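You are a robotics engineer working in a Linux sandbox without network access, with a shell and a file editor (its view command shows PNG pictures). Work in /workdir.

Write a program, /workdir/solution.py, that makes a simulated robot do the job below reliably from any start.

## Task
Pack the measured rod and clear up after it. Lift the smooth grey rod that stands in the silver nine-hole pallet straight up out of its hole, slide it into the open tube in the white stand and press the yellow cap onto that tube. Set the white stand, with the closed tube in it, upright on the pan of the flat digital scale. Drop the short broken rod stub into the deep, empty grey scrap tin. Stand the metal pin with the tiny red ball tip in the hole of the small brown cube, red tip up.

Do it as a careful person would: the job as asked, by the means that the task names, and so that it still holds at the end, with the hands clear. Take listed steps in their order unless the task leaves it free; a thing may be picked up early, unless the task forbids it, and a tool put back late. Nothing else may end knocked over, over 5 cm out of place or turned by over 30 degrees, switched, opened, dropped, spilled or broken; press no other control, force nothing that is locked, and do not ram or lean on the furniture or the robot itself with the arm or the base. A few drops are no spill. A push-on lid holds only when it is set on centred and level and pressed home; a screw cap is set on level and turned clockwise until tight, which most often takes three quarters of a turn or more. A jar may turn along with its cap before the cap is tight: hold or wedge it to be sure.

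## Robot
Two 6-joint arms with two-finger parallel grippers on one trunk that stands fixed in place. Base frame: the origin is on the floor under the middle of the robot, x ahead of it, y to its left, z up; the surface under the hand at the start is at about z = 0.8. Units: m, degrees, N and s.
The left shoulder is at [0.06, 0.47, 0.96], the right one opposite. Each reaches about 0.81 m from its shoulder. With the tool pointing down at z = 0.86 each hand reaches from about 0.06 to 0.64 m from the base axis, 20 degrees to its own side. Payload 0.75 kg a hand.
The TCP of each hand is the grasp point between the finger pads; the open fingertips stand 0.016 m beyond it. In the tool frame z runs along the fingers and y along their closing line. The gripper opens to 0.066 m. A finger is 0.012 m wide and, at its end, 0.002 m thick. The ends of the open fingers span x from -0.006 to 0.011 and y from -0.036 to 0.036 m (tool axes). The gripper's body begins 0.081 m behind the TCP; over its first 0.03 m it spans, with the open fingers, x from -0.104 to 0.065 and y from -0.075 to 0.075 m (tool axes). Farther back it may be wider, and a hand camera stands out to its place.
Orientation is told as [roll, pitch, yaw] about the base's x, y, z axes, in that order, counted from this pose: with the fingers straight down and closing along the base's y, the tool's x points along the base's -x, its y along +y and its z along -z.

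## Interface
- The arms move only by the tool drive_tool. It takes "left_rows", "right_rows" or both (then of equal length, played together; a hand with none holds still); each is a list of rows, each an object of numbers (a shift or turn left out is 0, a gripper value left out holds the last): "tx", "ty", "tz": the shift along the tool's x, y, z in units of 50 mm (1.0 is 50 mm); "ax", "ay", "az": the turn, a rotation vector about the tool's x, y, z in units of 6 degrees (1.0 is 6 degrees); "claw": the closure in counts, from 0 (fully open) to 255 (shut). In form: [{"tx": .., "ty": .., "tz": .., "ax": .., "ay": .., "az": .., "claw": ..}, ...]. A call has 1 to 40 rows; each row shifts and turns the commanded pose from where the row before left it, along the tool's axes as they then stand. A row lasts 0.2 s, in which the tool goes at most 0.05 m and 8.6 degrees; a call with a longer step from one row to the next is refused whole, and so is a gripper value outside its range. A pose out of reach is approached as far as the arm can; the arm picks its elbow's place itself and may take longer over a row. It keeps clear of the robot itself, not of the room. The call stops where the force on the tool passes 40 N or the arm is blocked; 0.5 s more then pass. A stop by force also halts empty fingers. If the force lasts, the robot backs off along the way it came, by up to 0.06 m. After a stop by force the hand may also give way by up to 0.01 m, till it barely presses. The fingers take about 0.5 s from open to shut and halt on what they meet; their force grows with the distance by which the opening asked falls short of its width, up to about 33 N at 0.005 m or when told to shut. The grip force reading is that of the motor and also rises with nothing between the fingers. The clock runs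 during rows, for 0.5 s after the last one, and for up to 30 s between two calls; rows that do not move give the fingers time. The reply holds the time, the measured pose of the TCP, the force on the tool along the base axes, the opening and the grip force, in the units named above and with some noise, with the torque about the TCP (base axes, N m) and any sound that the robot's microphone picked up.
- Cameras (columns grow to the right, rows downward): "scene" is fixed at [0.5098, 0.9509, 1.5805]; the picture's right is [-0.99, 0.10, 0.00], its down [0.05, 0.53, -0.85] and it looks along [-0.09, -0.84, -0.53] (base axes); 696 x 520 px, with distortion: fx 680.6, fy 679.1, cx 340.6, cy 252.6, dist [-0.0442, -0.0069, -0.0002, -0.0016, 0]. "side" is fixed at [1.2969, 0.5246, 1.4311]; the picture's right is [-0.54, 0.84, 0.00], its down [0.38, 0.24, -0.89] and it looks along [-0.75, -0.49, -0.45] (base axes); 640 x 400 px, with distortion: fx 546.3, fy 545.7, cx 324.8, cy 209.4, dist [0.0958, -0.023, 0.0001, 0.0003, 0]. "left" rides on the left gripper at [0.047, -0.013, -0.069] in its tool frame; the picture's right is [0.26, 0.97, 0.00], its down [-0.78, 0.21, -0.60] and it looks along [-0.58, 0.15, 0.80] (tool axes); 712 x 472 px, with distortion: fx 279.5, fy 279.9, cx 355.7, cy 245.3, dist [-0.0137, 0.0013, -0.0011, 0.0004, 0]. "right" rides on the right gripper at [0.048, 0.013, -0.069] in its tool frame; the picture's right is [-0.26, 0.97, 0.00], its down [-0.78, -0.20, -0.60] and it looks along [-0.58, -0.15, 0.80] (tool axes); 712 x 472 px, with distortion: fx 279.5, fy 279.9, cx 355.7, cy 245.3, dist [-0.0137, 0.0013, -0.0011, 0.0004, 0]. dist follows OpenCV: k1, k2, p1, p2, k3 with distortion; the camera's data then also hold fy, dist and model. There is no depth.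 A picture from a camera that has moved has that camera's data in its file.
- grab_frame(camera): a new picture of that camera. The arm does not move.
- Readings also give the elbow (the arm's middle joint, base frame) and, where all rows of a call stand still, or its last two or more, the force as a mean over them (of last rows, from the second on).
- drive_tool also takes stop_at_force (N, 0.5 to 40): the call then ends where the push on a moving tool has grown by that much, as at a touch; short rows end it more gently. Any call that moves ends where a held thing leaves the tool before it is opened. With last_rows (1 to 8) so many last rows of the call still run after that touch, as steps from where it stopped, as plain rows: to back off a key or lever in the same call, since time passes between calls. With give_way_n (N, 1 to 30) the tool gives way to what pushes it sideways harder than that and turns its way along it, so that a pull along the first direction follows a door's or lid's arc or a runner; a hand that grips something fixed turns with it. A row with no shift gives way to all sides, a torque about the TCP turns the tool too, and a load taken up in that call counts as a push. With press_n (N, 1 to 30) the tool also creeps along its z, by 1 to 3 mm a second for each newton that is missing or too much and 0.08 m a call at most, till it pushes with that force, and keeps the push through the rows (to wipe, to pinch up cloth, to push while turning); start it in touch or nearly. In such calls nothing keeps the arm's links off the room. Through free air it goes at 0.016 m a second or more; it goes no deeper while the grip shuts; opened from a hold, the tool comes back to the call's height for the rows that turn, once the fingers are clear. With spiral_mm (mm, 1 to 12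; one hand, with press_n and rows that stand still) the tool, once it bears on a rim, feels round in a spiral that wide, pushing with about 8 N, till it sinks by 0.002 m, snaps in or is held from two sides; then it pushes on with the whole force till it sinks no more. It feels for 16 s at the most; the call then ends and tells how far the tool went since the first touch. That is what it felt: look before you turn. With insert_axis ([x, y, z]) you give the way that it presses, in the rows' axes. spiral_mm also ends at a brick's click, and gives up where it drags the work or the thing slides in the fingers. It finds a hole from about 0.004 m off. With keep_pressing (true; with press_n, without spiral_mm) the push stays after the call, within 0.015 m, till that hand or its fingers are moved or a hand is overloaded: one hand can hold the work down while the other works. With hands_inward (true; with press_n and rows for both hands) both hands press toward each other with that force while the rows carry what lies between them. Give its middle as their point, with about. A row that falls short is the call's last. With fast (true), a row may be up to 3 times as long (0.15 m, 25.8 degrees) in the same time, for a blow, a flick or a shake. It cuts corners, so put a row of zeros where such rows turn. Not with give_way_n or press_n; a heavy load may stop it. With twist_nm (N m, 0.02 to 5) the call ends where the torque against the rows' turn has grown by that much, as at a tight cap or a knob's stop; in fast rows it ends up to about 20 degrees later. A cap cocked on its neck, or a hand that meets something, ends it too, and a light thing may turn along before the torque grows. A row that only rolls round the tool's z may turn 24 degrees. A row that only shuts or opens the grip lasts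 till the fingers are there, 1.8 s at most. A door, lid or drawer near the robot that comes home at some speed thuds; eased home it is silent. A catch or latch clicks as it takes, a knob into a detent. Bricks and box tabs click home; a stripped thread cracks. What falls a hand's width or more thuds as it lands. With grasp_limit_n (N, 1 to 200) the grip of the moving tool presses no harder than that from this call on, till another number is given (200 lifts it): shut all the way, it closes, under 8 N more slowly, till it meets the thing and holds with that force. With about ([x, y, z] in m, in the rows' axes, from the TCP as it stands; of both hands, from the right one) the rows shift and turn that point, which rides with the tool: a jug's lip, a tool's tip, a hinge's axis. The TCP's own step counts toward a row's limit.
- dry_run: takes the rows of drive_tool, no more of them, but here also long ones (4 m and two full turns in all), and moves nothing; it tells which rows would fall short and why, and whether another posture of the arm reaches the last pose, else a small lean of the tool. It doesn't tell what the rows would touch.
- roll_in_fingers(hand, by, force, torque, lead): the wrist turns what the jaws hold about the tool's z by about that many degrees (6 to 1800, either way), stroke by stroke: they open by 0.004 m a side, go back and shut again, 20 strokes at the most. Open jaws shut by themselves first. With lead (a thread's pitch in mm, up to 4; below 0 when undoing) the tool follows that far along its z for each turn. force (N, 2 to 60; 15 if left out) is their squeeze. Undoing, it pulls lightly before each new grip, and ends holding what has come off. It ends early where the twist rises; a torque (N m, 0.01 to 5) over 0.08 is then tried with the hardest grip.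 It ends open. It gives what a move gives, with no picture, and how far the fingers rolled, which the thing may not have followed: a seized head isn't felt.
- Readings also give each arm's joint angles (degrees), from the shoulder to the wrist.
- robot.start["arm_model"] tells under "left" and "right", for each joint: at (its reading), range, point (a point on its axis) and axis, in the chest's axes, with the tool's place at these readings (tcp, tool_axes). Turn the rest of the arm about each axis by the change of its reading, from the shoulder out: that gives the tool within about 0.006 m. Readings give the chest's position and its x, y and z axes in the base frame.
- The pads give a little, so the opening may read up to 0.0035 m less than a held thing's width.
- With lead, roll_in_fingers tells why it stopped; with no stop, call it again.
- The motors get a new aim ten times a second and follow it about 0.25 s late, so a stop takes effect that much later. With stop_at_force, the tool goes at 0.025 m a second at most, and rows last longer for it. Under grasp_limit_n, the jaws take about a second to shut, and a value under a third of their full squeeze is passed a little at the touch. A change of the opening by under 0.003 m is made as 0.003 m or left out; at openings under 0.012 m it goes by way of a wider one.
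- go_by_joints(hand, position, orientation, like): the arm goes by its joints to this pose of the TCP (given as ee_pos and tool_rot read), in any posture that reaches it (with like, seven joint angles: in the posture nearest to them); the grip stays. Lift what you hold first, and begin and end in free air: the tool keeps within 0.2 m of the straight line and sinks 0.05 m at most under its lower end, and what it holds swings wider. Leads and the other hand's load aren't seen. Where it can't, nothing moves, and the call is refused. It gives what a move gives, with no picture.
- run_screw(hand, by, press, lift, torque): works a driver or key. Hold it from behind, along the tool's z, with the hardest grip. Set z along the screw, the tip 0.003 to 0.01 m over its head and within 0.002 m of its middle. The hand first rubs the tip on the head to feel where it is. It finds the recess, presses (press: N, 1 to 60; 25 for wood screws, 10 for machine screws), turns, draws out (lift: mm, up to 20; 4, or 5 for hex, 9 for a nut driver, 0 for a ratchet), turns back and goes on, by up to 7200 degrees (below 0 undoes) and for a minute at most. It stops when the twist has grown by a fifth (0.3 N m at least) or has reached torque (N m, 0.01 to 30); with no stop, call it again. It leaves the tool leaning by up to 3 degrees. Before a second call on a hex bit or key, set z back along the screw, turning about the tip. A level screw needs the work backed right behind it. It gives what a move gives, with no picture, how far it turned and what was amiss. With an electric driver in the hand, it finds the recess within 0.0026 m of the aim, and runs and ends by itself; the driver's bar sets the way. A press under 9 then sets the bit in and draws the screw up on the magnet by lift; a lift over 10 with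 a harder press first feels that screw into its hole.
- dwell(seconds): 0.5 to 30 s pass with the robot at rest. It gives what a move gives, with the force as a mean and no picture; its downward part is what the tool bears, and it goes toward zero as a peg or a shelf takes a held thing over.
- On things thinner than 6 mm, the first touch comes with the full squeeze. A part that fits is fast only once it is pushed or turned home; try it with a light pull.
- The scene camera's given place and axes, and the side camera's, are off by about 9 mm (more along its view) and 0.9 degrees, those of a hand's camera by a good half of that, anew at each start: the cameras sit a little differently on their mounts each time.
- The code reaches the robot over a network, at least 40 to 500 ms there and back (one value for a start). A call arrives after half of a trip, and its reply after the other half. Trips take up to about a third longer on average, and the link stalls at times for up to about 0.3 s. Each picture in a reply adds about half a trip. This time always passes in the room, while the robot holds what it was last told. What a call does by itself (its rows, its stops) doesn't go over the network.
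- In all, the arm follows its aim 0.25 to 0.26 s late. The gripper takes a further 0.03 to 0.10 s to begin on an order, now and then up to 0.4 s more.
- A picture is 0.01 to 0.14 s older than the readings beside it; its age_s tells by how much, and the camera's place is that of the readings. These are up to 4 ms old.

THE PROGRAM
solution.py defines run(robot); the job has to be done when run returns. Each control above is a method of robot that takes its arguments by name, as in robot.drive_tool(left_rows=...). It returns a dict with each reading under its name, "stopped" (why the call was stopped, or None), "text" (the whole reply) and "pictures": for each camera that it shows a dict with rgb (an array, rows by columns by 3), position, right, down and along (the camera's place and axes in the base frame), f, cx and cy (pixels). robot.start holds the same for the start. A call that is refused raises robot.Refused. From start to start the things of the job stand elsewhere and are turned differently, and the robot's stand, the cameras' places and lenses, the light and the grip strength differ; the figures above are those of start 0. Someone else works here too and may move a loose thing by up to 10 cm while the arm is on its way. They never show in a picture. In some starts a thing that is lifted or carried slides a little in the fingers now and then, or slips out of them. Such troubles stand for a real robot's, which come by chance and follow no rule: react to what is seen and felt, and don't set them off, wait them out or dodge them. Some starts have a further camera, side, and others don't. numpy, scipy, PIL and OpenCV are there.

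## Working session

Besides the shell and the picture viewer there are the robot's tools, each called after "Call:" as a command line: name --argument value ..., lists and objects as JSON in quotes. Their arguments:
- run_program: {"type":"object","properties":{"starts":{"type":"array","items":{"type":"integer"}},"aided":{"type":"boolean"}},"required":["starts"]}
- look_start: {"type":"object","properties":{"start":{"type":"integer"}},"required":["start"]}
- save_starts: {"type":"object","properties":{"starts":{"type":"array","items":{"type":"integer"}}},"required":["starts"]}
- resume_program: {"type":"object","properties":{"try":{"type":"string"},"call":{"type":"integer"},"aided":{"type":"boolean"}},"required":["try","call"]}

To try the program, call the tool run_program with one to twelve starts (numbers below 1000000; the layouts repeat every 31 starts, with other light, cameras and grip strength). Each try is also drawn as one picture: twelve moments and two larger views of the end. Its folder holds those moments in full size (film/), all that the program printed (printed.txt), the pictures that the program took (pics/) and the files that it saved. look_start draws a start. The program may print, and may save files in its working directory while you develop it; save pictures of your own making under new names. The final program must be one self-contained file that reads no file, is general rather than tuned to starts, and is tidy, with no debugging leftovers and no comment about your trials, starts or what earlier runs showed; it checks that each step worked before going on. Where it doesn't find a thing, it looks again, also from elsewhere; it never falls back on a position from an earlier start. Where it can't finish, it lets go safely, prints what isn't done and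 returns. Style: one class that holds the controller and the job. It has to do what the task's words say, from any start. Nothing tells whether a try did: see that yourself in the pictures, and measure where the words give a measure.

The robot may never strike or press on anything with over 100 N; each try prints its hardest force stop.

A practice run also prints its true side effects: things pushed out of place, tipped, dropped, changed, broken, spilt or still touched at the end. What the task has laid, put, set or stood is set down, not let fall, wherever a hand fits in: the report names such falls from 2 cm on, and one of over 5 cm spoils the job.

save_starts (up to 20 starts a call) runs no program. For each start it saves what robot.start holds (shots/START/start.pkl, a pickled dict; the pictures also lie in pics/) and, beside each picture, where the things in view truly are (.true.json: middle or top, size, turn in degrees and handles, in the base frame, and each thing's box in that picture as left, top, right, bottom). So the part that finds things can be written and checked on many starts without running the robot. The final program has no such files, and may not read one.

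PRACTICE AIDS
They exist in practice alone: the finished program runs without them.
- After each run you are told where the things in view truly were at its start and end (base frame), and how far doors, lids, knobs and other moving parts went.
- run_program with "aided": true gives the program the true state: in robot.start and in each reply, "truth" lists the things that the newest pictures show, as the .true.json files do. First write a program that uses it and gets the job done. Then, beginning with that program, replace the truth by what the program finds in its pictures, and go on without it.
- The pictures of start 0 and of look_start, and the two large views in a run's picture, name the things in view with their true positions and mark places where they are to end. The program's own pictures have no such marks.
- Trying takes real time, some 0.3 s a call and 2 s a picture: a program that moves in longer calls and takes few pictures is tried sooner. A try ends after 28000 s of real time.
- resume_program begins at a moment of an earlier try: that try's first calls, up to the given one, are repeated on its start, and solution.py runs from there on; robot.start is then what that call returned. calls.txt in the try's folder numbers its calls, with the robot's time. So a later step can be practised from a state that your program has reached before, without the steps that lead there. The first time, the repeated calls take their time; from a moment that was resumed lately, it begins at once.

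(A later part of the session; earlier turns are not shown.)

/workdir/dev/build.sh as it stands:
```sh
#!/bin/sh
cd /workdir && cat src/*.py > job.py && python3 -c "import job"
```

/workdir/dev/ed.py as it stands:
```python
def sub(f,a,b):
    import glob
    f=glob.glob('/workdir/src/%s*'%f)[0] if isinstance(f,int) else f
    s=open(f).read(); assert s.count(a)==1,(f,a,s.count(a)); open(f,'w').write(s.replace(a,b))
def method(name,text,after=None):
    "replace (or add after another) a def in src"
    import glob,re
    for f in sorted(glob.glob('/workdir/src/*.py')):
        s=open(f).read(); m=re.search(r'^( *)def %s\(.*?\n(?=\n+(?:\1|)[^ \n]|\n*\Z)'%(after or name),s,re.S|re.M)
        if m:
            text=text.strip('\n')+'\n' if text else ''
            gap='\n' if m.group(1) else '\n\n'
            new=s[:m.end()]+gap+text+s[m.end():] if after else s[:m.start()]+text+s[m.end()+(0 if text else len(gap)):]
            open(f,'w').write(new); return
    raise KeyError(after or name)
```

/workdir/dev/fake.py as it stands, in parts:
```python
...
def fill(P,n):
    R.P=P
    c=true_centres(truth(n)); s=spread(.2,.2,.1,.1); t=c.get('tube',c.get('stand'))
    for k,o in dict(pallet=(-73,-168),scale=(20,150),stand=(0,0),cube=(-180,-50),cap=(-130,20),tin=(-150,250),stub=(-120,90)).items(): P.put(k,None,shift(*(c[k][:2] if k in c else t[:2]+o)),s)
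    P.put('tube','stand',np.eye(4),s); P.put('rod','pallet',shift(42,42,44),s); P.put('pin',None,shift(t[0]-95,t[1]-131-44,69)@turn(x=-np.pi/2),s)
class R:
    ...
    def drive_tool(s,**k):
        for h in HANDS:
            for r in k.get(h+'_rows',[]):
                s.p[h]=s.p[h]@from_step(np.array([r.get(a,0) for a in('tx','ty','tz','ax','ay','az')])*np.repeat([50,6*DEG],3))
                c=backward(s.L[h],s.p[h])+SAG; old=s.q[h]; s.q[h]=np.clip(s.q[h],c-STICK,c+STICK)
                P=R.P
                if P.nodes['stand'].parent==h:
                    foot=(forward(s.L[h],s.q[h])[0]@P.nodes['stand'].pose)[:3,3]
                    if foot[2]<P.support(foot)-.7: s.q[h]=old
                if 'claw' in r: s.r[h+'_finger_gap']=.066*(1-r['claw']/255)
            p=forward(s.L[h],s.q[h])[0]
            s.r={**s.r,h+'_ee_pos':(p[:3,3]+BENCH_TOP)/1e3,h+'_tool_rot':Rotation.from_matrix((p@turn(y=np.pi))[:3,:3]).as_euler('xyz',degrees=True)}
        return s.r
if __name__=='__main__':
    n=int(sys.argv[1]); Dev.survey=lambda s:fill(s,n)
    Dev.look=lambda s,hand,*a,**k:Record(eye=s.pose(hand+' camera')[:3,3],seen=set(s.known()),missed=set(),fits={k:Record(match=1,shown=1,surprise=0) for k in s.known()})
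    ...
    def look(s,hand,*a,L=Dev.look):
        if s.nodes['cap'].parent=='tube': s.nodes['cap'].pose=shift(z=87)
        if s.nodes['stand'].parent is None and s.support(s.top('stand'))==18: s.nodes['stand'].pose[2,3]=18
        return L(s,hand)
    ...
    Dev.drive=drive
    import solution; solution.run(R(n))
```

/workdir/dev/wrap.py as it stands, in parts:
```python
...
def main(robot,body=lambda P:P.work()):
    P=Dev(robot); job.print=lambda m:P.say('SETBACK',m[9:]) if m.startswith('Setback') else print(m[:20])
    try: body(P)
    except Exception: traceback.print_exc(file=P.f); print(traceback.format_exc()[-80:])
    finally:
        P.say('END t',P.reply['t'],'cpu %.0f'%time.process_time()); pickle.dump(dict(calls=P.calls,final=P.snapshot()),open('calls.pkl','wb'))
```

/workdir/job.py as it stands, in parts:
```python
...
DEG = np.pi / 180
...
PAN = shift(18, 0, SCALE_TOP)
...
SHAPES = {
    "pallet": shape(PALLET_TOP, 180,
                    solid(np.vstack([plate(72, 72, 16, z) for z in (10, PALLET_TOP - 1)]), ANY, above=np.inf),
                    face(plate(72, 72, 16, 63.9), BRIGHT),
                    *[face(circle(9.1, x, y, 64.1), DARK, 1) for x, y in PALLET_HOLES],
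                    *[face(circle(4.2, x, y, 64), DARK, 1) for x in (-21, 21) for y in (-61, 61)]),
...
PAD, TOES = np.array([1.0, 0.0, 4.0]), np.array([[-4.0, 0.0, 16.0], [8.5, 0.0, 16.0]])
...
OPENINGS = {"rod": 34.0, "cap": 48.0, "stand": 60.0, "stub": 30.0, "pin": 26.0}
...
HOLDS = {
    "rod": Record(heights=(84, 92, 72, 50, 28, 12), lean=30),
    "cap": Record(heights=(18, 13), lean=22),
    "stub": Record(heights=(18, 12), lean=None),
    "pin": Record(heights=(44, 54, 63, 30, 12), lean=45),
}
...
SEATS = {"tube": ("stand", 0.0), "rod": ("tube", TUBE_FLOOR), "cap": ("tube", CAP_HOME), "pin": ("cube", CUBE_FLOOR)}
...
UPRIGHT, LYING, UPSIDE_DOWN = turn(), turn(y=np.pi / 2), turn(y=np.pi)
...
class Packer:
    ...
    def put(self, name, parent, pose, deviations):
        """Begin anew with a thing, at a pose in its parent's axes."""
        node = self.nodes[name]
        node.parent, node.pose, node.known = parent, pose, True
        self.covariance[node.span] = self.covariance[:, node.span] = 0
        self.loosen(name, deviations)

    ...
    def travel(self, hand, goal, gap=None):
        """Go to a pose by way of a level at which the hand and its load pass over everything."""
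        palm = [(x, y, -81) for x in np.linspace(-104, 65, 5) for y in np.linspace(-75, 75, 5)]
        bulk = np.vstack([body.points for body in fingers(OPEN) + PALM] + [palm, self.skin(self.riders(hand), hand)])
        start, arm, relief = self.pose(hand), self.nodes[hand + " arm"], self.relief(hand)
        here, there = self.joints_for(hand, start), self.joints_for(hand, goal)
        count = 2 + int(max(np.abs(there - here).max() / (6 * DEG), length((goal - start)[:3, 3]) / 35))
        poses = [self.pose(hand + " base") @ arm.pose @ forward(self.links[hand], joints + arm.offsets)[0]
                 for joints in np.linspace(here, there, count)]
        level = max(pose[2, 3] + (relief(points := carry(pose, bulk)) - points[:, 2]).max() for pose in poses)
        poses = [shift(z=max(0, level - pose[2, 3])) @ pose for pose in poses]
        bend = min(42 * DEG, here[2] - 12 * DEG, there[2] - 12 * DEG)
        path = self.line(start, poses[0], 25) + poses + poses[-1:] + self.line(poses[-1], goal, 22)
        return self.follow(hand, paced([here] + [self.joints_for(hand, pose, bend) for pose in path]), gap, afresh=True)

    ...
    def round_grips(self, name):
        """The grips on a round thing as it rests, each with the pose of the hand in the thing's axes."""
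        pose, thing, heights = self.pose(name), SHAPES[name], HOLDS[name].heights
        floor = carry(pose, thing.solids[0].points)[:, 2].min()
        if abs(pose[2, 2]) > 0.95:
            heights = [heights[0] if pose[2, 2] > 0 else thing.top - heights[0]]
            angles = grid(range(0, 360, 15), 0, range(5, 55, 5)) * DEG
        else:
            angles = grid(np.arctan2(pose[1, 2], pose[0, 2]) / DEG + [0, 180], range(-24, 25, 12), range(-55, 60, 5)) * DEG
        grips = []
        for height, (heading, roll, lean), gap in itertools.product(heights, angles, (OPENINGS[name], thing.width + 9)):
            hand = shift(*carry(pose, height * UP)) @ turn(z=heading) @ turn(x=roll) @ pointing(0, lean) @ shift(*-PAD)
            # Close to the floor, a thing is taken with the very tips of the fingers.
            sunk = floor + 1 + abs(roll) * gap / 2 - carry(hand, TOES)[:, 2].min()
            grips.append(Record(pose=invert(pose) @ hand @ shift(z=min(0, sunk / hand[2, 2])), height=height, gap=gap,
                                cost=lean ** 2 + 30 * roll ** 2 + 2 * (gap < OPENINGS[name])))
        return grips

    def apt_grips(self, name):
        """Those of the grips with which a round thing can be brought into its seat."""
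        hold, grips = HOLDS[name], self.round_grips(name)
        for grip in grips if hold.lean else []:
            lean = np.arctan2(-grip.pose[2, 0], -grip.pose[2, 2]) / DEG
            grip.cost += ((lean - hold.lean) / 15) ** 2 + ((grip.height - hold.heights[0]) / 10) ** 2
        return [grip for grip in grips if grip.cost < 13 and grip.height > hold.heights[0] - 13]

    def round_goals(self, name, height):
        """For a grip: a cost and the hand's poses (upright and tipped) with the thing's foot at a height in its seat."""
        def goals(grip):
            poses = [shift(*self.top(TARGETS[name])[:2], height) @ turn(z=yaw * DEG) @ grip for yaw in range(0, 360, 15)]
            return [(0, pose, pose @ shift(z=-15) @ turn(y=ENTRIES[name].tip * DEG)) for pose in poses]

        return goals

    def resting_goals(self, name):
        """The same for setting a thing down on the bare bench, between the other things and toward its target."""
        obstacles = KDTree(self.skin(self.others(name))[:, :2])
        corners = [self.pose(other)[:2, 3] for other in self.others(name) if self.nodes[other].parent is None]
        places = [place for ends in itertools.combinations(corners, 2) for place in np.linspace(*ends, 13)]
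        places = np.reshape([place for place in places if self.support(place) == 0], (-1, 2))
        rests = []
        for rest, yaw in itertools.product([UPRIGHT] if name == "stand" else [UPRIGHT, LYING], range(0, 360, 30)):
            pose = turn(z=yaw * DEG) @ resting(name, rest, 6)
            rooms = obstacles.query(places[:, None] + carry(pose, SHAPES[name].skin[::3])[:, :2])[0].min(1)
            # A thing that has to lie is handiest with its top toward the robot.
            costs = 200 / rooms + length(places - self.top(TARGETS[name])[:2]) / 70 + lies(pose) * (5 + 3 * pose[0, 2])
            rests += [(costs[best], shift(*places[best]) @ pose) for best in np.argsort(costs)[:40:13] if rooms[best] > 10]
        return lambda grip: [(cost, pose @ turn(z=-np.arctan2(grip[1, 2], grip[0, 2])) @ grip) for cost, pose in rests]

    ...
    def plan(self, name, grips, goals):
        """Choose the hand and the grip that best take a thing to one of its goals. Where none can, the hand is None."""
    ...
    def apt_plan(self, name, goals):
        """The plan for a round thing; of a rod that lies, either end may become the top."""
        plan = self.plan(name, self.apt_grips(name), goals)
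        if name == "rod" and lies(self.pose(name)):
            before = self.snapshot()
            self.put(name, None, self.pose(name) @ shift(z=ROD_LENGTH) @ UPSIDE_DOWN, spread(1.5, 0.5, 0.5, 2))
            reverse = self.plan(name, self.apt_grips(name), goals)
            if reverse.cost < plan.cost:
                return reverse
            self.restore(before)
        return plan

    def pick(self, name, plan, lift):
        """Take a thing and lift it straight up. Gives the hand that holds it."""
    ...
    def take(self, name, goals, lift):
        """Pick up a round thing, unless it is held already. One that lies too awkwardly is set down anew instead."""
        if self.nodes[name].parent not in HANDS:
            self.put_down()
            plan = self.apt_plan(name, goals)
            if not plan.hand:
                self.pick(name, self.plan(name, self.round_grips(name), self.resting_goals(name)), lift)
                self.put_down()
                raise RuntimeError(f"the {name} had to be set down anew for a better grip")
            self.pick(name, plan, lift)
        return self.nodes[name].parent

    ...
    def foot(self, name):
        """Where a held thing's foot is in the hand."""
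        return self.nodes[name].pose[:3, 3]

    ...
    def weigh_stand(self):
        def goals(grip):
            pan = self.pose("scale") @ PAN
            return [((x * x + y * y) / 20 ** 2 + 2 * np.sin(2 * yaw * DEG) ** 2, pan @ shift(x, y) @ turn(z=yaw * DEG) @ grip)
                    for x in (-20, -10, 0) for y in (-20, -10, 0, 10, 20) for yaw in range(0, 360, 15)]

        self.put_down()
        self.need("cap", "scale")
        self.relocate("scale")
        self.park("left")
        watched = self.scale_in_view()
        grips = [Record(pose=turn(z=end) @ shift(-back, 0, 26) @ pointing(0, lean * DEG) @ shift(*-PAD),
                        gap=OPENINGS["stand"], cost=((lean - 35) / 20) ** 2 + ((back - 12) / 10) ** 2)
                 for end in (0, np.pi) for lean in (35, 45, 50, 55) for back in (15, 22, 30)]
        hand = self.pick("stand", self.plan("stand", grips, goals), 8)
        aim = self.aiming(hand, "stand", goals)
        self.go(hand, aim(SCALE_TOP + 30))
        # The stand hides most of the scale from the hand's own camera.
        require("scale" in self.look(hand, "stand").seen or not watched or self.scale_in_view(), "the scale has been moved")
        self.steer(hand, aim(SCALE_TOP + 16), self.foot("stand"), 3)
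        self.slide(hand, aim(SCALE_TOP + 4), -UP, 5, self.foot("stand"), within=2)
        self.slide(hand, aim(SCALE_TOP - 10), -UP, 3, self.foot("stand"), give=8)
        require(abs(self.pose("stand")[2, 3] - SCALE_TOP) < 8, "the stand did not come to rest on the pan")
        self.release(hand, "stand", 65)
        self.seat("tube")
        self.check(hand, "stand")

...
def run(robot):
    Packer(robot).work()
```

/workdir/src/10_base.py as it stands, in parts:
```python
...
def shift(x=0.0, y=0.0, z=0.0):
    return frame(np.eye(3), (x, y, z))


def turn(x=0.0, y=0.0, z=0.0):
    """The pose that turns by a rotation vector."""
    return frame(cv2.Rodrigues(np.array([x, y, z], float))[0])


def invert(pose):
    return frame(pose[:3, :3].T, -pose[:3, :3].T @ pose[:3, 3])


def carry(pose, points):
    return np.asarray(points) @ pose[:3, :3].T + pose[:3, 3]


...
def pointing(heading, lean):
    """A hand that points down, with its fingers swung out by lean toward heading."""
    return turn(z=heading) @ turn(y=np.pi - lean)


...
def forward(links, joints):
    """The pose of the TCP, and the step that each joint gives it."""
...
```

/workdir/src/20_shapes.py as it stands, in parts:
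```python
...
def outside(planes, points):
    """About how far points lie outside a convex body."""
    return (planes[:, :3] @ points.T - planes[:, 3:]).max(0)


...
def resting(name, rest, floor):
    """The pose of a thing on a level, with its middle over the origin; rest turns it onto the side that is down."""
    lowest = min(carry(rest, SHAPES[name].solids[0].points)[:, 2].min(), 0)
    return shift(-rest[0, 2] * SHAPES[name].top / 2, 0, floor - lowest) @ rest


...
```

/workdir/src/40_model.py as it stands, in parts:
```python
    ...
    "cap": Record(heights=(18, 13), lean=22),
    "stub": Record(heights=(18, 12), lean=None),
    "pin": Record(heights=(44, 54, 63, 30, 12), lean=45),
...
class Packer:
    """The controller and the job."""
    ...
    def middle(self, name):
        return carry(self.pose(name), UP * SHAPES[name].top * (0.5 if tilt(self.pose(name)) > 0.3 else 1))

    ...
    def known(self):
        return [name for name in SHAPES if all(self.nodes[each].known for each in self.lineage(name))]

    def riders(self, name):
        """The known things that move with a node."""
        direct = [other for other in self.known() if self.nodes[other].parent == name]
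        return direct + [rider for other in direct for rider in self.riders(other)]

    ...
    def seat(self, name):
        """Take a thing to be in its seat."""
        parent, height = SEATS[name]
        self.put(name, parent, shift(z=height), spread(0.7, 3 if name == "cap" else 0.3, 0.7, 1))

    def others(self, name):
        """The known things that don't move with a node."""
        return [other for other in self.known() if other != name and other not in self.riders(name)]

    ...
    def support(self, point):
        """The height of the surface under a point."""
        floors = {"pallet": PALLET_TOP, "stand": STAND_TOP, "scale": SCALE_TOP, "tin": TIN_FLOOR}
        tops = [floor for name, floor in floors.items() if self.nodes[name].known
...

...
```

```bash
cd /workdir/dev && cat > /tmp/e3.py <<'EOF'
from ed import *
sub(60,"200 / rooms +","200 / (rooms + 1) +")
sub(60,"30 * roll ** 2","80 * roll ** 2")
sub(60,'''    def apt_grips(self, name):
        """Those of the grips with which a round thing can be brought into its seat."""
        hold, grips = HOLDS[name], self.round_grips(name)
        for grip in grips if hold.lean else []:
''','''    def grips(self, name):
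        """The grips on a thing. The stand is taken by its long sides, a little behind the tube."""
        if name != "stand":
            return self.round_grips(name)
        return [Record(pose=turn(z=end) @ shift(-back, 0, 26) @ pointing(0, lean * DEG) @ shift(*-PAD),
                       gap=OPENINGS[name], cost=((lean - 35) / 20) ** 2 + ((back - 12) / 10) ** 2)
                for end in (0, np.pi) for lean in (35, 40, 45, 50, 55) for back in (15, 22, 30)]

    def apt_grips(self, name):
        """Those of the grips with which a thing can be brought into its seat."""
        if name not in SEATS:
            return self.grips(name)
        hold, grips = HOLDS[name], self.grips(name)
        for grip in grips:
''')
sub(40,'heights=(18, 12), lean=None)','heights=(18, 12))')
sub(60,'"""The plan for a round thing; of a rod','"""The plan that takes a thing to its target; of a rod')
sub(60,'"""Pick up a round thing, unless','"""Pick up a thing, unless')
sub(60,'self.plan(name, self.round_grips(name), self.resting','self.plan(name, self.grips(name), self.resting')
sub(60,'''        grips = [Record(pose=turn(z=end) @ shift(-back, 0, 26) @ pointing(0, lean * DEG) @ shift(*-PAD),
                        gap=OPENINGS["stand"], cost=((lean - 35) / 20) ** 2 + ((back - 12) / 10) ** 2)
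                 for end in (0, np.pi) for lean in (35, 45, 50, 55) for back in (15, 22, 30)]
        hand = self.pick("stand", self.plan("stand", grips, goals), 8)
''','''        hand = self.take("stand", goals, 8)
''')
sub(50,'''                 for joints in np.linspace(here, there, count)]
''','''                 for joints in np.linspace(here, there, count)]
        if "stand" in self.riders(hand):
            # The stand is kept upright all the way.
            poses = [pose @ turn(*np.cross(up, pose[2, :3])) for pose, up in zip(poses, np.linspace(start, goal, count)[:, 2, :3])]
''')
f='/workdir/dev/fake.py'
sub(f,"if foot[2]<P.support(foot)-.7: s.q[h]=old","if foot[2]<min(P.support(foot)%40-.7,(forward(s.L[h],old)[0]@P.nodes['stand'].pose)[2,3]): s.q[h]=old")
sub(f,"import solution; solution.run(R(n))","exec(os.environ.get('PRE','')); main(R(n))")
sub(f,"s.nodes['cap'].pose=shift(z=87)","s.nodes['cap'].pose=shift(z=87); s.snapped=True")
sub(f,"Dev.survey=lambda s:fill(s,n)","Dev.survey=lambda s:(fill(s,n),exec(os.environ.get('PUT',''),globals(),dict(s=s)))")
sub('/workdir/dev/wrap.py',"QUIET='","QUIET='grips ")
EOF
./py /tmp/e3.py && ./build.sh && sed -i 's/cut -c1-700/sed "s,enter [a-z]* ,,g; s,pick [a-z]* ,,g" | cut -c1-800/' fk && ./fk 7 0;  grep SETBACK /tmp/fake/log.txt
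cat > drops.py <<'E'
"plans for random drop poses"
from fake import *
rng=np.random.default_rng(int(sys.argv[3]) if len(sys.argv)>3 else 0); name=sys.argv[1]; out=[]
for k in range(int(sys.argv[2])):
    n=int(rng.integers(31)); P=Packer(R(n)); fill(P,n); c=P.middle(name)[:2]; P.nodes[name].known=False
    if name!='rod': P.seat('rod')
    if name in('stub','pin'): P.seat('cap'); P.put('stand',None,P.pose('scale')@PAN,np.zeros(6))
    while True:
        xy=c+rng.normal(0,45,2); rest=UPSIDE_DOWN if name=='cap' and rng.random()<.2 else LYING; yaw=rng.uniform(-180,180)
        pose=shift(*xy)@turn(z=yaw*DEG)@resting(name,rest,P.support(xy)); pts=carry(pose,SHAPES[name].skin)
        if all(outside(SHAPES[o].solids[0].planes,carry(invert(P.pose(o)),pts+[0,0,6])).min()>0 for o in P.known()): break
    P.put(name,None,pose,np.zeros(6)); t=time.process_time()
    G=P.round_goals(name,dict(rod=28,cap=94,pin=13)[name]) if name!='stub' else lambda _:[(0,P.pose("tin")@shift(z=65)@pointing(h*DEG,l*DEG)) for h in range(0,360,30) for l in(0,15,30)]
    p=P.apt_plan(name,G); how='direct'
    if not p.hand: p=P.plan(name,P.grips(name),P.resting_goals(name)); how='SETDOWN' if p.hand else 'NONE!!!'
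    room=min(outside(SHAPES[o].solids[0].planes[:16],carry(invert(P.pose(o)),pts)).min() for o in P.others(name))
    print(n,(xy-c).round(),'yaw %.0f z%.0f room %.0f'%(yaw,pose[2,3],room),how,*([p.hand[0],'%.0f h%d g%d rel%.0f roll%.0f'%(p.cost,p.grip.height,p.grip.gap,np.arctan2(-p.grip.pose[2,0],-p.grip.pose[2,2])/DEG,(P.pose(name)@p.grip.pose)[2,1]/DEG)] if p.hand else []),'%.0fs'%(time.process_time()-t),flush=True)
E
./py drops.py rod 14 > /tmp/d1 & ./py drops.py cap 14 > /tmp/d2; wait; cat /tmp/d1 /tmp/d2
```

```text
7: plan rod r 5.2 h84 g34 rel40 roll0 1s [ 34 23 86 -33 41 54] [ 33 39 56 11 46 -17] plan cap r 7.5 h18 g48 rel35 roll0 1s [ 55 45 72 -40 57 91] [36 45 56 -5 45 8] plan stand r 21.4 h g60 rel50 roll0 0s [ 46 48 71 -62 39 89] release stand [41 47 55 6 29 -7] plan stub l 9.3 h18 g30 rel50 roll0 1s [-55 55 61 49 26 -63] plan pin r 12.7 h44 g26 rel65 roll0 0s [ 37 48 51 -20 96 -52] [ 64 47 75 -59 91 126] t 0.0 cpu 7 
0: plan rod r 3.4 h84 g34 rel30 roll0 1s [28 16 93 1 41 -3] [ 36 35 60 5 55 -11] plan cap r 4.9 h18 g48 rel30 roll0 1s [ 58 40 80 -35 56 92] [ 36 38 67 6 46 -12] plan stand r 14.1 h g60 rel45 roll0 0s [ 49 42 81 -57 40 89] release stand [ 40 42 61 24 37 -35] plan stub l 6.2 h18 g30 rel35 roll0 3s [-60 45 73 37 42 -68] plan pin r 9.7 h44 g26 rel55 roll0 0s [ 43 44 62 -25 99 -45] [ 65 45 72 -43 99 132] t 0.0 cpu 9 
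26 [-6. 29.] yaw -174 z69 room -11 direct r 12 h84 g34 rel55 roll-0 1s
19 [-28.   2.] yaw 129 z69 room -46 direct r 10 h92 g34 rel35 roll12 1s
17 [-14.  19.] yaw -28 z69 room -25 direct r 11 h84 g34 rel45 roll12 1s
1 [16. 41.] yaw -42 z5 room 0 direct r 20 h84 g19 rel70 roll-0 1s
14 [24. 10.] yaw -68 z69 room -13 direct r 7 h92 g34 rel50 roll-0 1s
30 [ 67. -57.] yaw -64 z5 room 11 direct r 15 h84 g34 rel55 roll12 1s
22 [59. 16.] yaw -94 z5 room 21 SETDOWN r 22 h92 g19 rel-95 roll12 3s
18 [-0. 30.] yaw -59 z69 room -22 direct r 5 h84 g34 rel40 roll-0 1s
17 [-30. -20.] yaw -109 z69 room -72 direct r 11 h84 g19 rel50 roll-0 1s
4 [ 78. -22.] yaw -72 z5 room 29 direct r 13 h84 g34 rel55 roll0 1s
27 [71. 59.] yaw -49 z5 room 6 direct r 15 h84 g34 rel70 roll-0 1s
20 [26. 82.] yaw 178 z5 room 18 SETDOWN r 22 h92 g19 rel-95 roll12 2s
18 [  8. -28.] yaw -31 z69 room -47 direct r 8 h92 g34 rel45 roll0 1s
29 [-49. -57.] yaw 156 z69 room -61 direct r 9 h84 g34 rel45 roll-0 1s
26 [-6. 29.] yaw 113 z28 room 43 SETDOWN r 18 h10 g48 rel-130 roll0 5s
19 [16. 59.] yaw 16 z12 room 11 direct r 14 h18 g48 rel60 roll0 0s
17 [-28.   2.] yaw -168 z12 room 37 direct r 22 h13 g48 rel70 roll0 0s
28 [-56. -33.] yaw 15 z12 room 2 NONE!!! 1s
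2 [16. 41.] yaw 179 z12 room 13 direct r 11 h18 g48 rel50 roll0 0s
9 [-41. -21.] yaw 68 z12 room 12 direct l 23 h18 g48 rel60 roll-12 0s
21 [-7. 24.] yaw -68 z12 room 46 direct r 22 h13 g48 rel75 roll-0 0s
12 [-29.  -6.] yaw -51 z12 room 26 SETDOWN r 9 h13 g48 rel-95 roll0 2s
20 [68. 61.] yaw -39 z30 room -28 SETDOWN r 15 h13 g48 rel-100 roll-12 2s
17 [-14.  66.] yaw -150 z12 room 29 direct r 18 h13 g48 rel65 roll0 0s
11 [ 16. -54.] yaw -159 z12 room 29 direct r 16 h18 g48 rel55 roll12 0s
25 [-58.  18.] yaw 107 z12 room 51 direct r 20 h18 g48 rel65 roll0 0s
21 [-30. -20.] yaw -147 z28 room 17 SETDOWN r 19 h10 g48 rel-130 roll0 3s
7 [-22.  15.] yaw -108 z12 room 41 direct r 29 h18 g48 rel75 roll-0 0s
```

```bash
cd /workdir; ls; wc -l src/*; cat solution.py; cat dev/wrap.py
```

```text
__pycache__
dev
job.py
pics
runs
shots
solution.py
src
start0
  186 src/10_base.py
  158 src/20_shapes.py
  207 src/30_vision.py
  350 src/40_model.py
  333 src/50_move.py
  384 src/60_job.py
    4 src/90_run.py
 1622 total
import sys; sys.path.insert(0,'/workdir/dev')
from wrap import *
E=Dev.enter; left={}
def enter(s,hand,name,aim):
    while True:
        ok=E(s,hand,name,aim); s.say('TRIAL',name,ok); left[name]=left.get(name,3)-1
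        if left[name]<=0: return ok
        if ok:
            s.rise(hand,ENTRIES[name].route[0][1]+SHAPES[SEATS[name][0]].top-s.pose(name)[2,3]); s.look(hand,SEATS[name][0],name)
Dev.enter=enter
def run(robot): main(robot)
"dev wrapper: logs calls and saves snapshots"
import sys,time,pickle,os,traceback,shutil
sys.path[:0]=['/workdir','/workdir/dev']
from ov import *
np.set_printoptions(precision=1,suppress=True,linewidth=220)
F=lambda v:'['+' '.join('%.1f'%x for x in v)+']'
U6=np.array([1,1,1,DEG,DEG,DEG])
class Dev(Packer):
    def __init__(s,robot):
        s.f=open('log.txt','w'); s.n=0; s.np=0; s.depth=0; s.calls=[]; os.makedirs('s',exist_ok=True); shutil.copy('/workdir/job.py','job_used.py')
        class Proxy:
            start=robot.start; Refused=robot.Refused
            def __getattr__(p,k):
                def f(**a):
                    r=getattr(robot,k)(**a); s.n+=1
                    if k=='grab_frame': s.shot=r
                    else:
                        s.calls.append((s.n,k,a,r))
                        if r.get('stopped'): s.say('STOPPED',r['stopped'],loud=True)
                        for key in r:
                            if not key.startswith(('left','right','chest','stop')) and key not in('t','stopped','text','pictures','truth'): s.say('NOTE',key,r[key],loud=True)
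                    return r
                return f
        super().__init__(Proxy())
        pickle.dump({k:v for k,v in robot.start.items()},open('start.pkl','wb'))
    def say(s,*a,loud=False):
        print('%3d'%s.n+' '*s.depth,*a,file=s.f,flush=True)
    def drive(s,hand,aims,gap=None,**o):
        ok=super().drive(hand,aims,gap,**o); P=s.pose(hand); x=''
        if getattr(s,'goal',None) and s.goal[0]==hand: x='miss '+F(Packer.miss(s,*s.goal)@turn(z=s.joints(hand)[0])[:3,:3])+' rot '+F(to_step(invert(P)@s.goal[1])[3:]/DEG)
        s.say('.',hand[0],len(aims),F(P[:3,3]),'lag',F((s.command[hand]-read_pose(s.reply,hand))[:3,3]),'gap %.1f'%s.gap(hand),'Fz %.0f'%s.reply[hand+'_force'][2],x,o or '')
        return ok
    def photograph(s,hand):
        p=super().photograph(hand); s.np+=1; p.no=s.np; s.pic=p; shot=s.shot['pictures'][hand]
        s.rec=dict(shot={**shot,'rgb':cv2.imencode('.png',shot['rgb'])[1]},hand=hand,reply=s.reply,before=s.snapshot(),truth=s.shot.get('truth'),call=s.n,command=dict(s.command))
        s.dump(); return p
    def dump(s):
        s.rec['after']=s.snapshot(); s.rec['matches']={n:f.match for n,f in getattr(s.pic,'fits',{}).items()}
        pickle.dump(s.rec,open('s/%03d.pkl'%s.np,'wb'))
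    def look(s,hand,*a,**k):
        p=super().look(hand,*a,**k); s.dump()
        s.say('PIC',p.no,hand[0],' '.join('%s %.2f%s'%(n,f.match,'!%.0f'%f.surprise if f.surprise>12 else '') for n,f in p.fits.items()),' '.join('| %s in hand %s ax %s'%(n,F(s.nodes[n].pose[:3,3]),F([np.arctan2(-s.nodes[n].pose[0,2],-s.nodes[n].pose[2,2])/DEG,s.nodes[n].pose[1,2]/DEG])) for n in s.riders(hand)[:1]))
        return p
    def state(s):
        s.say('STATE',' '.join('%s%s'%(n,F(centre(s,n))) for n in s.known()))
def traced(name):
    def f(s,*a,**k):
        s.say('>',name,*[x for x in a if isinstance(x,(str,int,float))]); s.depth+=1; old=getattr(s,'goal',None); t=time.process_time()
        if name in('steer','slide'): i=2 if name=='steer' else 4; s.goal=(a[0],a[1],a[i] if len(a)>i else k.get('point',PAD))
        try: r=getattr(Packer,name)(s,*a,**k)
        finally: s.depth-=1; s.goal=old
        if isinstance(r,(bool,np.bool_,float,str)) or r is None and name not in('calibrate','park'): s.say('<',name,'%.1f'%r if isinstance(r,float) else r,'cpu %.1f'%(time.process_time()-t) if time.process_time()-t>1.5 else '')
        if name in('pick','enter') or name=='release' and a[1]=='stand': s.say('JOINTS',name,a[name!='pick'],np.round(s.joints(r if name=='pick' else a[0])/DEG).astype(int))
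        if name=='plan': s.say('JOINTS plan',a[0],r.hand and r.hand[0],'%.1f'%r.cost,*(['h%s g%d rel%.0f roll%.0f'%(getattr(r.grip,'height',''),r.grip.gap,np.arctan2(-r.grip.pose[2,0],-r.grip.pose[2,2])/DEG,(s.pose(a[0])@r.grip.pose)[2,1]/DEG)] if r.hand else []),'%.0fs'%(time.process_time()-t))
        if s.depth==0: s.state()
        return r
    return f
QUIET='grips label lookers look_from sweep watch apt_grips apt_plan resting_goals take withdraw relax seat middle shows aiming insert free_places check approach lineage others top unsettle track overlaps relief done need attempt put_down expect aim_at foot rise marks_in_sight best_goal round_grips round_goals attach centre_in_hand drive follow line glide nudge miss joints gap joints_for add_node chain relative pose known riders put loosen assume correct snapshot restore blockers observe photograph look bench_map support guesses options skin crowding viewpoints novelty travel park work go look_at'.split()
for name,v in list(vars(Packer).items()):
    if callable(v) and name[0]!='_' and name not in QUIET and name not in vars(Dev) and not isinstance(v,staticmethod): setattr(Dev,name,traced(name))
def main(robot,body=lambda P:P.work()):
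    P=Dev(robot); job.print=lambda m:P.say('SETBACK',m[9:]) if m.startswith('Setback') else print(m[:20])
    try: body(P)
    except Exception: traceback.print_exc(file=P.f); print(traceback.format_exc()[-80:])
    finally:
        P.say('END t',P.reply['t'],'cpu %.0f'%time.process_time()); pickle.dump(dict(calls=P.calls,final=P.snapshot()),open('calls.pkl','wb'))
```

```bash
cd /workdir; cat src/10_base.py src/20_shapes.py
```

```text
"""Pack the measured rod and clear up after it.

The program keeps one model of the bench: a tree of poses (arm bases, joint offsets, hands, cameras
and things) with a common covariance. Every picture of a hand camera corrects that model, by fitting
the outlines of the things to the edges in the picture. So the arms are calibrated while the things
are found, and what a hand holds is measured in the fingers before it is put anywhere.

Lengths are in mm, with z counted from the bench top. Angles are in radians unless marked DEG.
"""
import copy
import itertools
from types import SimpleNamespace as Record

import cv2
import numpy as np
from scipy import fft
from scipy.spatial import ConvexHull, KDTree
from scipy.spatial.transform import Rotation

DEG = np.pi / 180
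HANDS = ("right", "left")
BENCH_TOP = np.array([0.0, 0.0, 800.0])
UP = np.array([0.0, 0.0, 1.0])


def first(entry):
    return entry[0]


def require(condition, setback):
    if not condition:
        raise RuntimeError(setback)


# ---------------------------------------------------------------- poses

def frame(rotation, position=(0, 0, 0)):
    pose = np.eye(4)
    pose[:3, :3], pose[:3, 3] = rotation, position
    return pose


def shift(x=0.0, y=0.0, z=0.0):
    return frame(np.eye(3), (x, y, z))


def turn(x=0.0, y=0.0, z=0.0):
    """The pose that turns by a rotation vector."""
    return frame(cv2.Rodrigues(np.array([x, y, z], float))[0])


def invert(pose):
    return frame(pose[:3, :3].T, -pose[:3, :3].T @ pose[:3, 3])


def carry(pose, points):
    return np.asarray(points) @ pose[:3, :3].T + pose[:3, 3]


def to_step(pose):
    """A pose as six numbers: its shift and its rotation vector."""
    return np.concatenate([pose[:3, 3], Rotation.from_matrix(pose[:3, :3]).as_rotvec()])


def from_step(step):
    return shift(*step[:3]) @ turn(*step[3:])


def adjoint(pose):
    """Takes a small step in a pose's own axes to the same step in its parent's axes."""
    result = np.zeros((6, 6))
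    result[:3, :3] = result[3:, 3:] = pose[:3, :3]
    result[:3, 3:] = np.cross(pose[:3, 3], pose[:3, :3].T).T
    return result


def length(vectors):
    return np.linalg.norm(vectors, axis=-1)


def unit(vectors):
    return vectors / (np.linalg.norm(vectors, axis=-1, keepdims=True) + 1e-12)


def direction(start, end):
    return unit((end - start)[:3, 3])


def tilt(pose):
    """The angle between a thing's axis and the vertical."""
    return np.arccos(np.clip(pose[2, 2], -1, 1))


def lies(pose):
    return abs(pose[2, 2]) < 0.3


def pointing(heading, lean):
    """A hand that points down, with its fingers swung out by lean toward heading."""
    return turn(z=heading) @ turn(y=np.pi - lean)


def spread(across, up, tip, spin):
    """Standard deviations of a pose, from mm and degrees."""
    return np.array([across, across, up, tip * DEG, tip * DEG, spin * DEG])


def grid(*ticks):
    """All combinations of the ticks, as rows."""
    return np.stack(np.meshgrid(*ticks, indexing="ij"), -1).reshape(-1, len(ticks))


# ---------------------------------------------------------------- arms

JOINT_AXES = np.eye(3)[[2, 1, 1, 2, 1, 2]]
JOINT_LOW = np.array([-120, -60, 38, -110, 14, -168]) * DEG
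JOINT_HIGH = np.array([120, 68, 150, 110, 116, 168]) * DEG


def read_pose(reply, hand):
    rotation = Rotation.from_euler("xyz", reply[hand + "_tool_rot"], degrees=True).as_matrix()
    return frame(rotation, 1000 * np.array(reply[hand + "_ee_pos"]) - BENCH_TOP) @ turn(y=np.pi)


def read_camera(shot):
    axes = np.array([shot["right"], shot["down"], shot["along"]]).T
    return frame(Rotation.from_matrix(axes).as_matrix(), 1000 * np.array(shot["position"]) - BENCH_TOP)


def read_links(start, hand):
    """The shifts that lead to each of an arm's six joints, and from the last one to the TCP."""
    model = start["arm_model"][hand]
    shoulder, elbow, wrist = 1000 * np.array(model["point"])[[1, 3, 5]]
    swing = np.array(model["axis"][0]) * model["at"][0] * DEG
    links = np.zeros((7, 3))
    links[0] = shoulder + 1000 * np.array(start["chest position"]) - BENCH_TOP
    links[2] = (elbow - shoulder) @ (turn(*swing) @ turn(y=model["at"][1] * DEG))[:3, :3] * [1, 0, 1]
    links[3, 2] = length(wrist - elbow)
    links[6, 2] = length(1000 * np.array(model["tcp"]) - wrist)
    return links


def forward(links, joints):
    """The pose of the TCP, and the step that each joint gives it."""
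    pose, steps = np.eye(4), []
    for link, axis, angle in zip(links, JOINT_AXES, joints):
        pose = pose @ shift(*link) @ turn(*axis * angle)
        steps.append(adjoint(pose)[:, 3:] @ axis)
    return pose @ shift(*links[6]), np.array(steps).T


def backward(links, pose, least_bend=0.0):
    """The joint angles for a pose of the TCP; the arm is stretched toward one out of reach."""
    x, y, z = pose[:3, 3] - links[6, 2] * pose[:3, 2] - links[0]
    upper, fore, crank = length(links[2]), links[3, 2], np.arctan2(links[2, 0], links[2, 2])
    stretch = (x * x + y * y + z * z - upper ** 2 - fore ** 2) / (2 * upper * fore)
    bend = np.arccos(np.clip(stretch, -1, np.cos(least_bend)))
    waist, elbow = np.arctan2(y, x), bend + crank
    shoulder = np.arctan2(np.hypot(x, y), z) - np.arctan2(fore * np.sin(bend), upper + fore * np.cos(bend)) - crank
    wrist = turn(y=-shoulder - elbow) @ turn(z=-waist) @ pose
    return np.array([waist, shoulder, elbow, np.arctan2(wrist[1, 2], wrist[0, 2]), tilt(wrist),
                     np.arctan2(wrist[2, 1], -wrist[2, 0])])


def paced(postures):
    """A path of postures, slowed down where the arm is stretched: its friction reads as a large force there."""
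    path = []
    for last, joints in zip(postures, postures[1:]):
        pace = max((min(last[2], joints[2]) - 38 * DEG) / 7, 1 * DEG)
        path += list(np.linspace(last, joints, 2 + int(abs(joints[2] - last[2]) / pace))[1:])
    return path


def strain(joints):
    """How awkward a posture is; infinite outside the joints' working range."""
    room = np.minimum(joints - JOINT_LOW, JOINT_HIGH - joints)
    if room.min() < 0:
        return np.inf
    return 3 * np.exp(-room / (8 * DEG)).sum() + joints[3] ** 2 + 0.1 * joints[5] ** 2


def clumsiness(joints):
    """The same for fine work, which a stretched arm does badly."""
    return strain(joints) + (max(0, 85 - joints[2] / DEG) / 18) ** 2


# ---------------------------------------------------------------- shapes

# A tint weighs red, green and blue so that the inside of an outline comes out above its outside.
ANY = np.zeros(3)
BRIGHT = np.ones(3) / 3
DARK = -BRIGHT
YELLOW = np.array([0.5, 0.5, -1.0])
BROWN = np.array([1.0, 0.0, -1.0])
RED = np.array([1.0, -0.6, -0.4])

PALLET_TOP, PALLET_HOLE_FLOOR, PALLET_PITCH = 64.0, 44.0, 42.0
PALLET_HOLES = [(PALLET_PITCH * i, PALLET_PITCH * j) for i in (-1, 0, 1) for j in (-1, 0, 1)]
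STAND_TOP, TUBE_TOP, TUBE_FLOOR = 40.0, 94.2, 9.5
CUBE_TOP, CUBE_FLOOR = 40.0, 8.0
SCALE_TOP, TIN_TOP, TIN_FLOOR = 18.0, 75.5, 4.0
ROD_LENGTH, PIN_LENGTH, STUB_LENGTH = 100.0, 88.0, 30.0
CAP_HEIGHT, CAP_HOME = 28.2, 87.0
PAN = shift(18, 0, SCALE_TOP)


def circle(radius, x=0.0, y=0.0, z=0.0, count=48):
    angles = np.arange(count) * 2 * np.pi / count
    return np.c_[x + radius * np.cos(angles), y + radius * np.sin(angles), np.full(count, z)]


def plate(half_x, half_y, radius, z):
    """A rectangle with round corners."""
    arc = circle(radius, z=z, count=24)
    corners = [(1, 1), (-1, 1), (-1, -1), (1, -1)]
    return np.vstack([np.roll(arc, -6 * i, 0)[:7] + [x * (half_x - radius), y * (half_y - radius), 0]
                      for i, (x, y) in enumerate(corners)])


def block(half_x, half_y, height, radius):
    """A box with round edges."""
    angles = np.linspace(0, 1.5, 5)
    return np.vstack([plate(half_x - inset, half_y - inset, radius - inset, z)
                      for inset, rise in zip(radius * (1 - np.cos(angles)), radius * (1 - np.sin(angles)))
                      for z in (rise, height - rise)])


def lathe(*profile):
    return np.vstack([circle(radius, z=z) for radius, z in profile])


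def face(points, tint, group=0, rim=False, facing=1):
    """A flat outline that faces along the thing's z or against it; of a rim, only the near side counts.

    Each group of outlines weighs alike in a match.
    """
    return Record(points=points, tint=tint, group=group, above=-np.inf, planes=None, rim=rim, facing=facing)


def solid(points, tint, group=0, above=-np.inf):
    """A convex body, whose silhouette counts from the height above on."""
    normals = np.vstack([circle(1, count=16), UP, -UP])
    return Record(points=points, tint=tint, group=group, above=above, rim=False,
                  planes=np.c_[normals, (points @ normals.T).max(0)])


def outside(planes, points):
    """About how far points lie outside a convex body."""
    return (planes[:, :3] @ points.T - planes[:, 3:]).max(0)


def shape(top, period, *parts, mouth=0.0, blur=0.3, slack=0.2):
    """A thing with its top face at the height top. It looks the same every period degrees (0: round).

    Its edges are seen within blur pixels and slack mm; polished metal mirrors its surroundings and needs more.
    """
    skin = []
    solids = [part for part in parts if part.planes is not None]
    for part in solids:
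        ticks = [np.linspace(low, high, 2 * int((high - low) / 14) + 3)
                 for low, high in zip(part.points.min(0), part.points.max(0))]
        points = grid(*ticks)
        skin.append(points[(np.abs(outside(part.planes, points) + 1) < 2.5) & (length(points[:, :2]) >= mouth)])
    mouths = [solid(lathe((mouth, top - 1), (mouth, top)), ANY)] if mouth else []
    return Record(top=top, period=period, parts=parts, solids=solids, skin=np.vstack(skin), mouths=mouths,
                  blur=blur, slack=slack, width=np.ptp(solids[0].points[:, 1]))


RUBY = solid(lathe(*[(2.8 * np.sin(a), 85.5 - 2.8 * np.cos(a)) for a in np.linspace(0.05, 3.1, 11)]), RED, 1)
SHAPES = {
    "pallet": shape(PALLET_TOP, 180,
                    solid(np.vstack([plate(72, 72, 16, z) for z in (10, PALLET_TOP - 1)]), ANY, above=np.inf),
                    face(plate(72, 72, 16, 63.9), BRIGHT),
                    *[face(circle(9.1, x, y, 64.1), DARK, 1) for x, y in PALLET_HOLES],
                    *[face(circle(4.2, x, y, 64), DARK, 1) for x in (-21, 21) for y in (-61, 61)]),
    "scale": shape(SCALE_TOP, 360,
                   solid(np.vstack([plate(109, 84, 19, z) for z in (4, SCALE_TOP - 1)]), ANY, above=np.inf),
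                   face(plate(109.1, 84.15, 19, 17.3), BRIGHT),
                   face(circle(9.5, -86.4, -55, 19.1), DARK, 1)),
    "stand": shape(STAND_TOP, 180,
                   solid(block(70, 19.85, STAND_TOP, 2.8), BRIGHT, above=8),
                   *[face(circle(10.5, x, 0, STAND_TOP), DARK, 1) for x in (-50, 50)]),
    "cube": shape(CUBE_TOP, 90,
                  solid(block(19.75, 19.75, CUBE_TOP, 2.75), BROWN, above=8),
                  face(circle(5.95, z=CUBE_TOP), DARK, 1)),
    "tin": shape(TIN_TOP, 0,
                 solid(lathe((39.8, 0), (42.1, TIN_TOP)), ANY),
                 face(circle(40.1, z=TIN_TOP), DARK, 1), mouth=38),
    "cap": shape(CAP_HEIGHT, 0,
                 solid(lathe((12.35, 0), (12.35, CAP_HEIGHT - 1), (11.35, CAP_HEIGHT)), YELLOW),
                 face(circle(11.35, z=CAP_HEIGHT), ANY, 1, rim=True),
                 face(circle(9.7), DARK, 1, facing=-1)),
    "tube": shape(TUBE_TOP, 0,
                  solid(lathe((9.5, STAND_TOP), (9.5, TUBE_TOP)), ANY, above=45),
                  face(circle(6.55, z=TUBE_TOP), DARK, 1)),
    "rod": shape(ROD_LENGTH, 0,
                 solid(lathe((5, 0), (5, ROD_LENGTH)), ANY),
                 face(circle(5, z=ROD_LENGTH), BRIGHT, 1, rim=True), blur=0.8),
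    "pin": shape(PIN_LENGTH, 0, solid(lathe((5, 0), (5, 70), (1.5, 77)), ANY), RUBY, blur=0.8),
    "stub": shape(STUB_LENGTH, 0,
                  solid(lathe((5.85, 0), (5.85, STUB_LENGTH)), ANY),
                  face(circle(5.85, z=STUB_LENGTH), ANY, 1), blur=0.5),
}
FALLEN = {
    "rod": shape(ROD_LENGTH, 0, solid(lathe((3.7, 0), (3.7, ROD_LENGTH)), BRIGHT), blur=0.8, slack=0.8),
    "pin": shape(PIN_LENGTH, 0, solid(lathe((3.7, 0), (3.7, 70), (1.5, 77)), BRIGHT), RUBY, blur=0.8, slack=0.8),
}


def appearance(name, pose):
    """How a thing looks. A polished one that lies on the dark bench mirrors it in its flanks, and seems slimmer."""
    return FALLEN[name] if name in FALLEN and lies(pose) and pose[2, 3] < SCALE_TOP else SHAPES[name]


def resting(name, rest, floor):
    """The pose of a thing on a level, with its middle over the origin; rest turns it onto the side that is down."""
    lowest = min(carry(rest, SHAPES[name].solids[0].points)[:, 2].min(), 0)
    return shift(-rest[0, 2] * SHAPES[name].top / 2, 0, floor - lowest) @ rest


def hull(*sections):
    """A convex body through rectangles (z, x from, x to, y from, y to)."""
    corners = np.array([(x, y, z) for z, *sides in sections for x in sides[:2] for y in sides[2:]], float)
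    return Record(points=corners, planes=np.unique(ConvexHull(corners).equations.round(6), axis=0) * [1, 1, 1, -1])


def carry_planes(pose, planes):
    normals = planes[:, :3] @ pose[:3, :3].T
    return np.c_[normals, planes[:, 3] + normals @ pose[:3, 3]]


FINGER = [hull((16, -4, 8.5, 0, 3), (-33, -14, 20, 2, 21)),
          hull((-33, -14, 20, 2, 21), (-45, -20, 31, 3, 25), (-60, -25, 33, 3, 28), (-81, -25, 33, 3, 28))]
PALM = [hull((-81, -104, 65, -75, 75), (-140, -104, 65, -75, 75), (-220, -45, 45, -45, 45)),
        hull((-66, 38, 62, -30, 30), (-81, 33, 65, -30, 30))]


def fingers(gap):
    """The bodies of both fingers in the tool's axes."""
    sides = [np.diag([1, side, 1, 1]) @ shift(y=gap / 2) for side in (1, -1)]
    return [Record(points=carry(side, body.points), planes=carry_planes(side, body.planes))
            for side in sides for body in FINGER]
```

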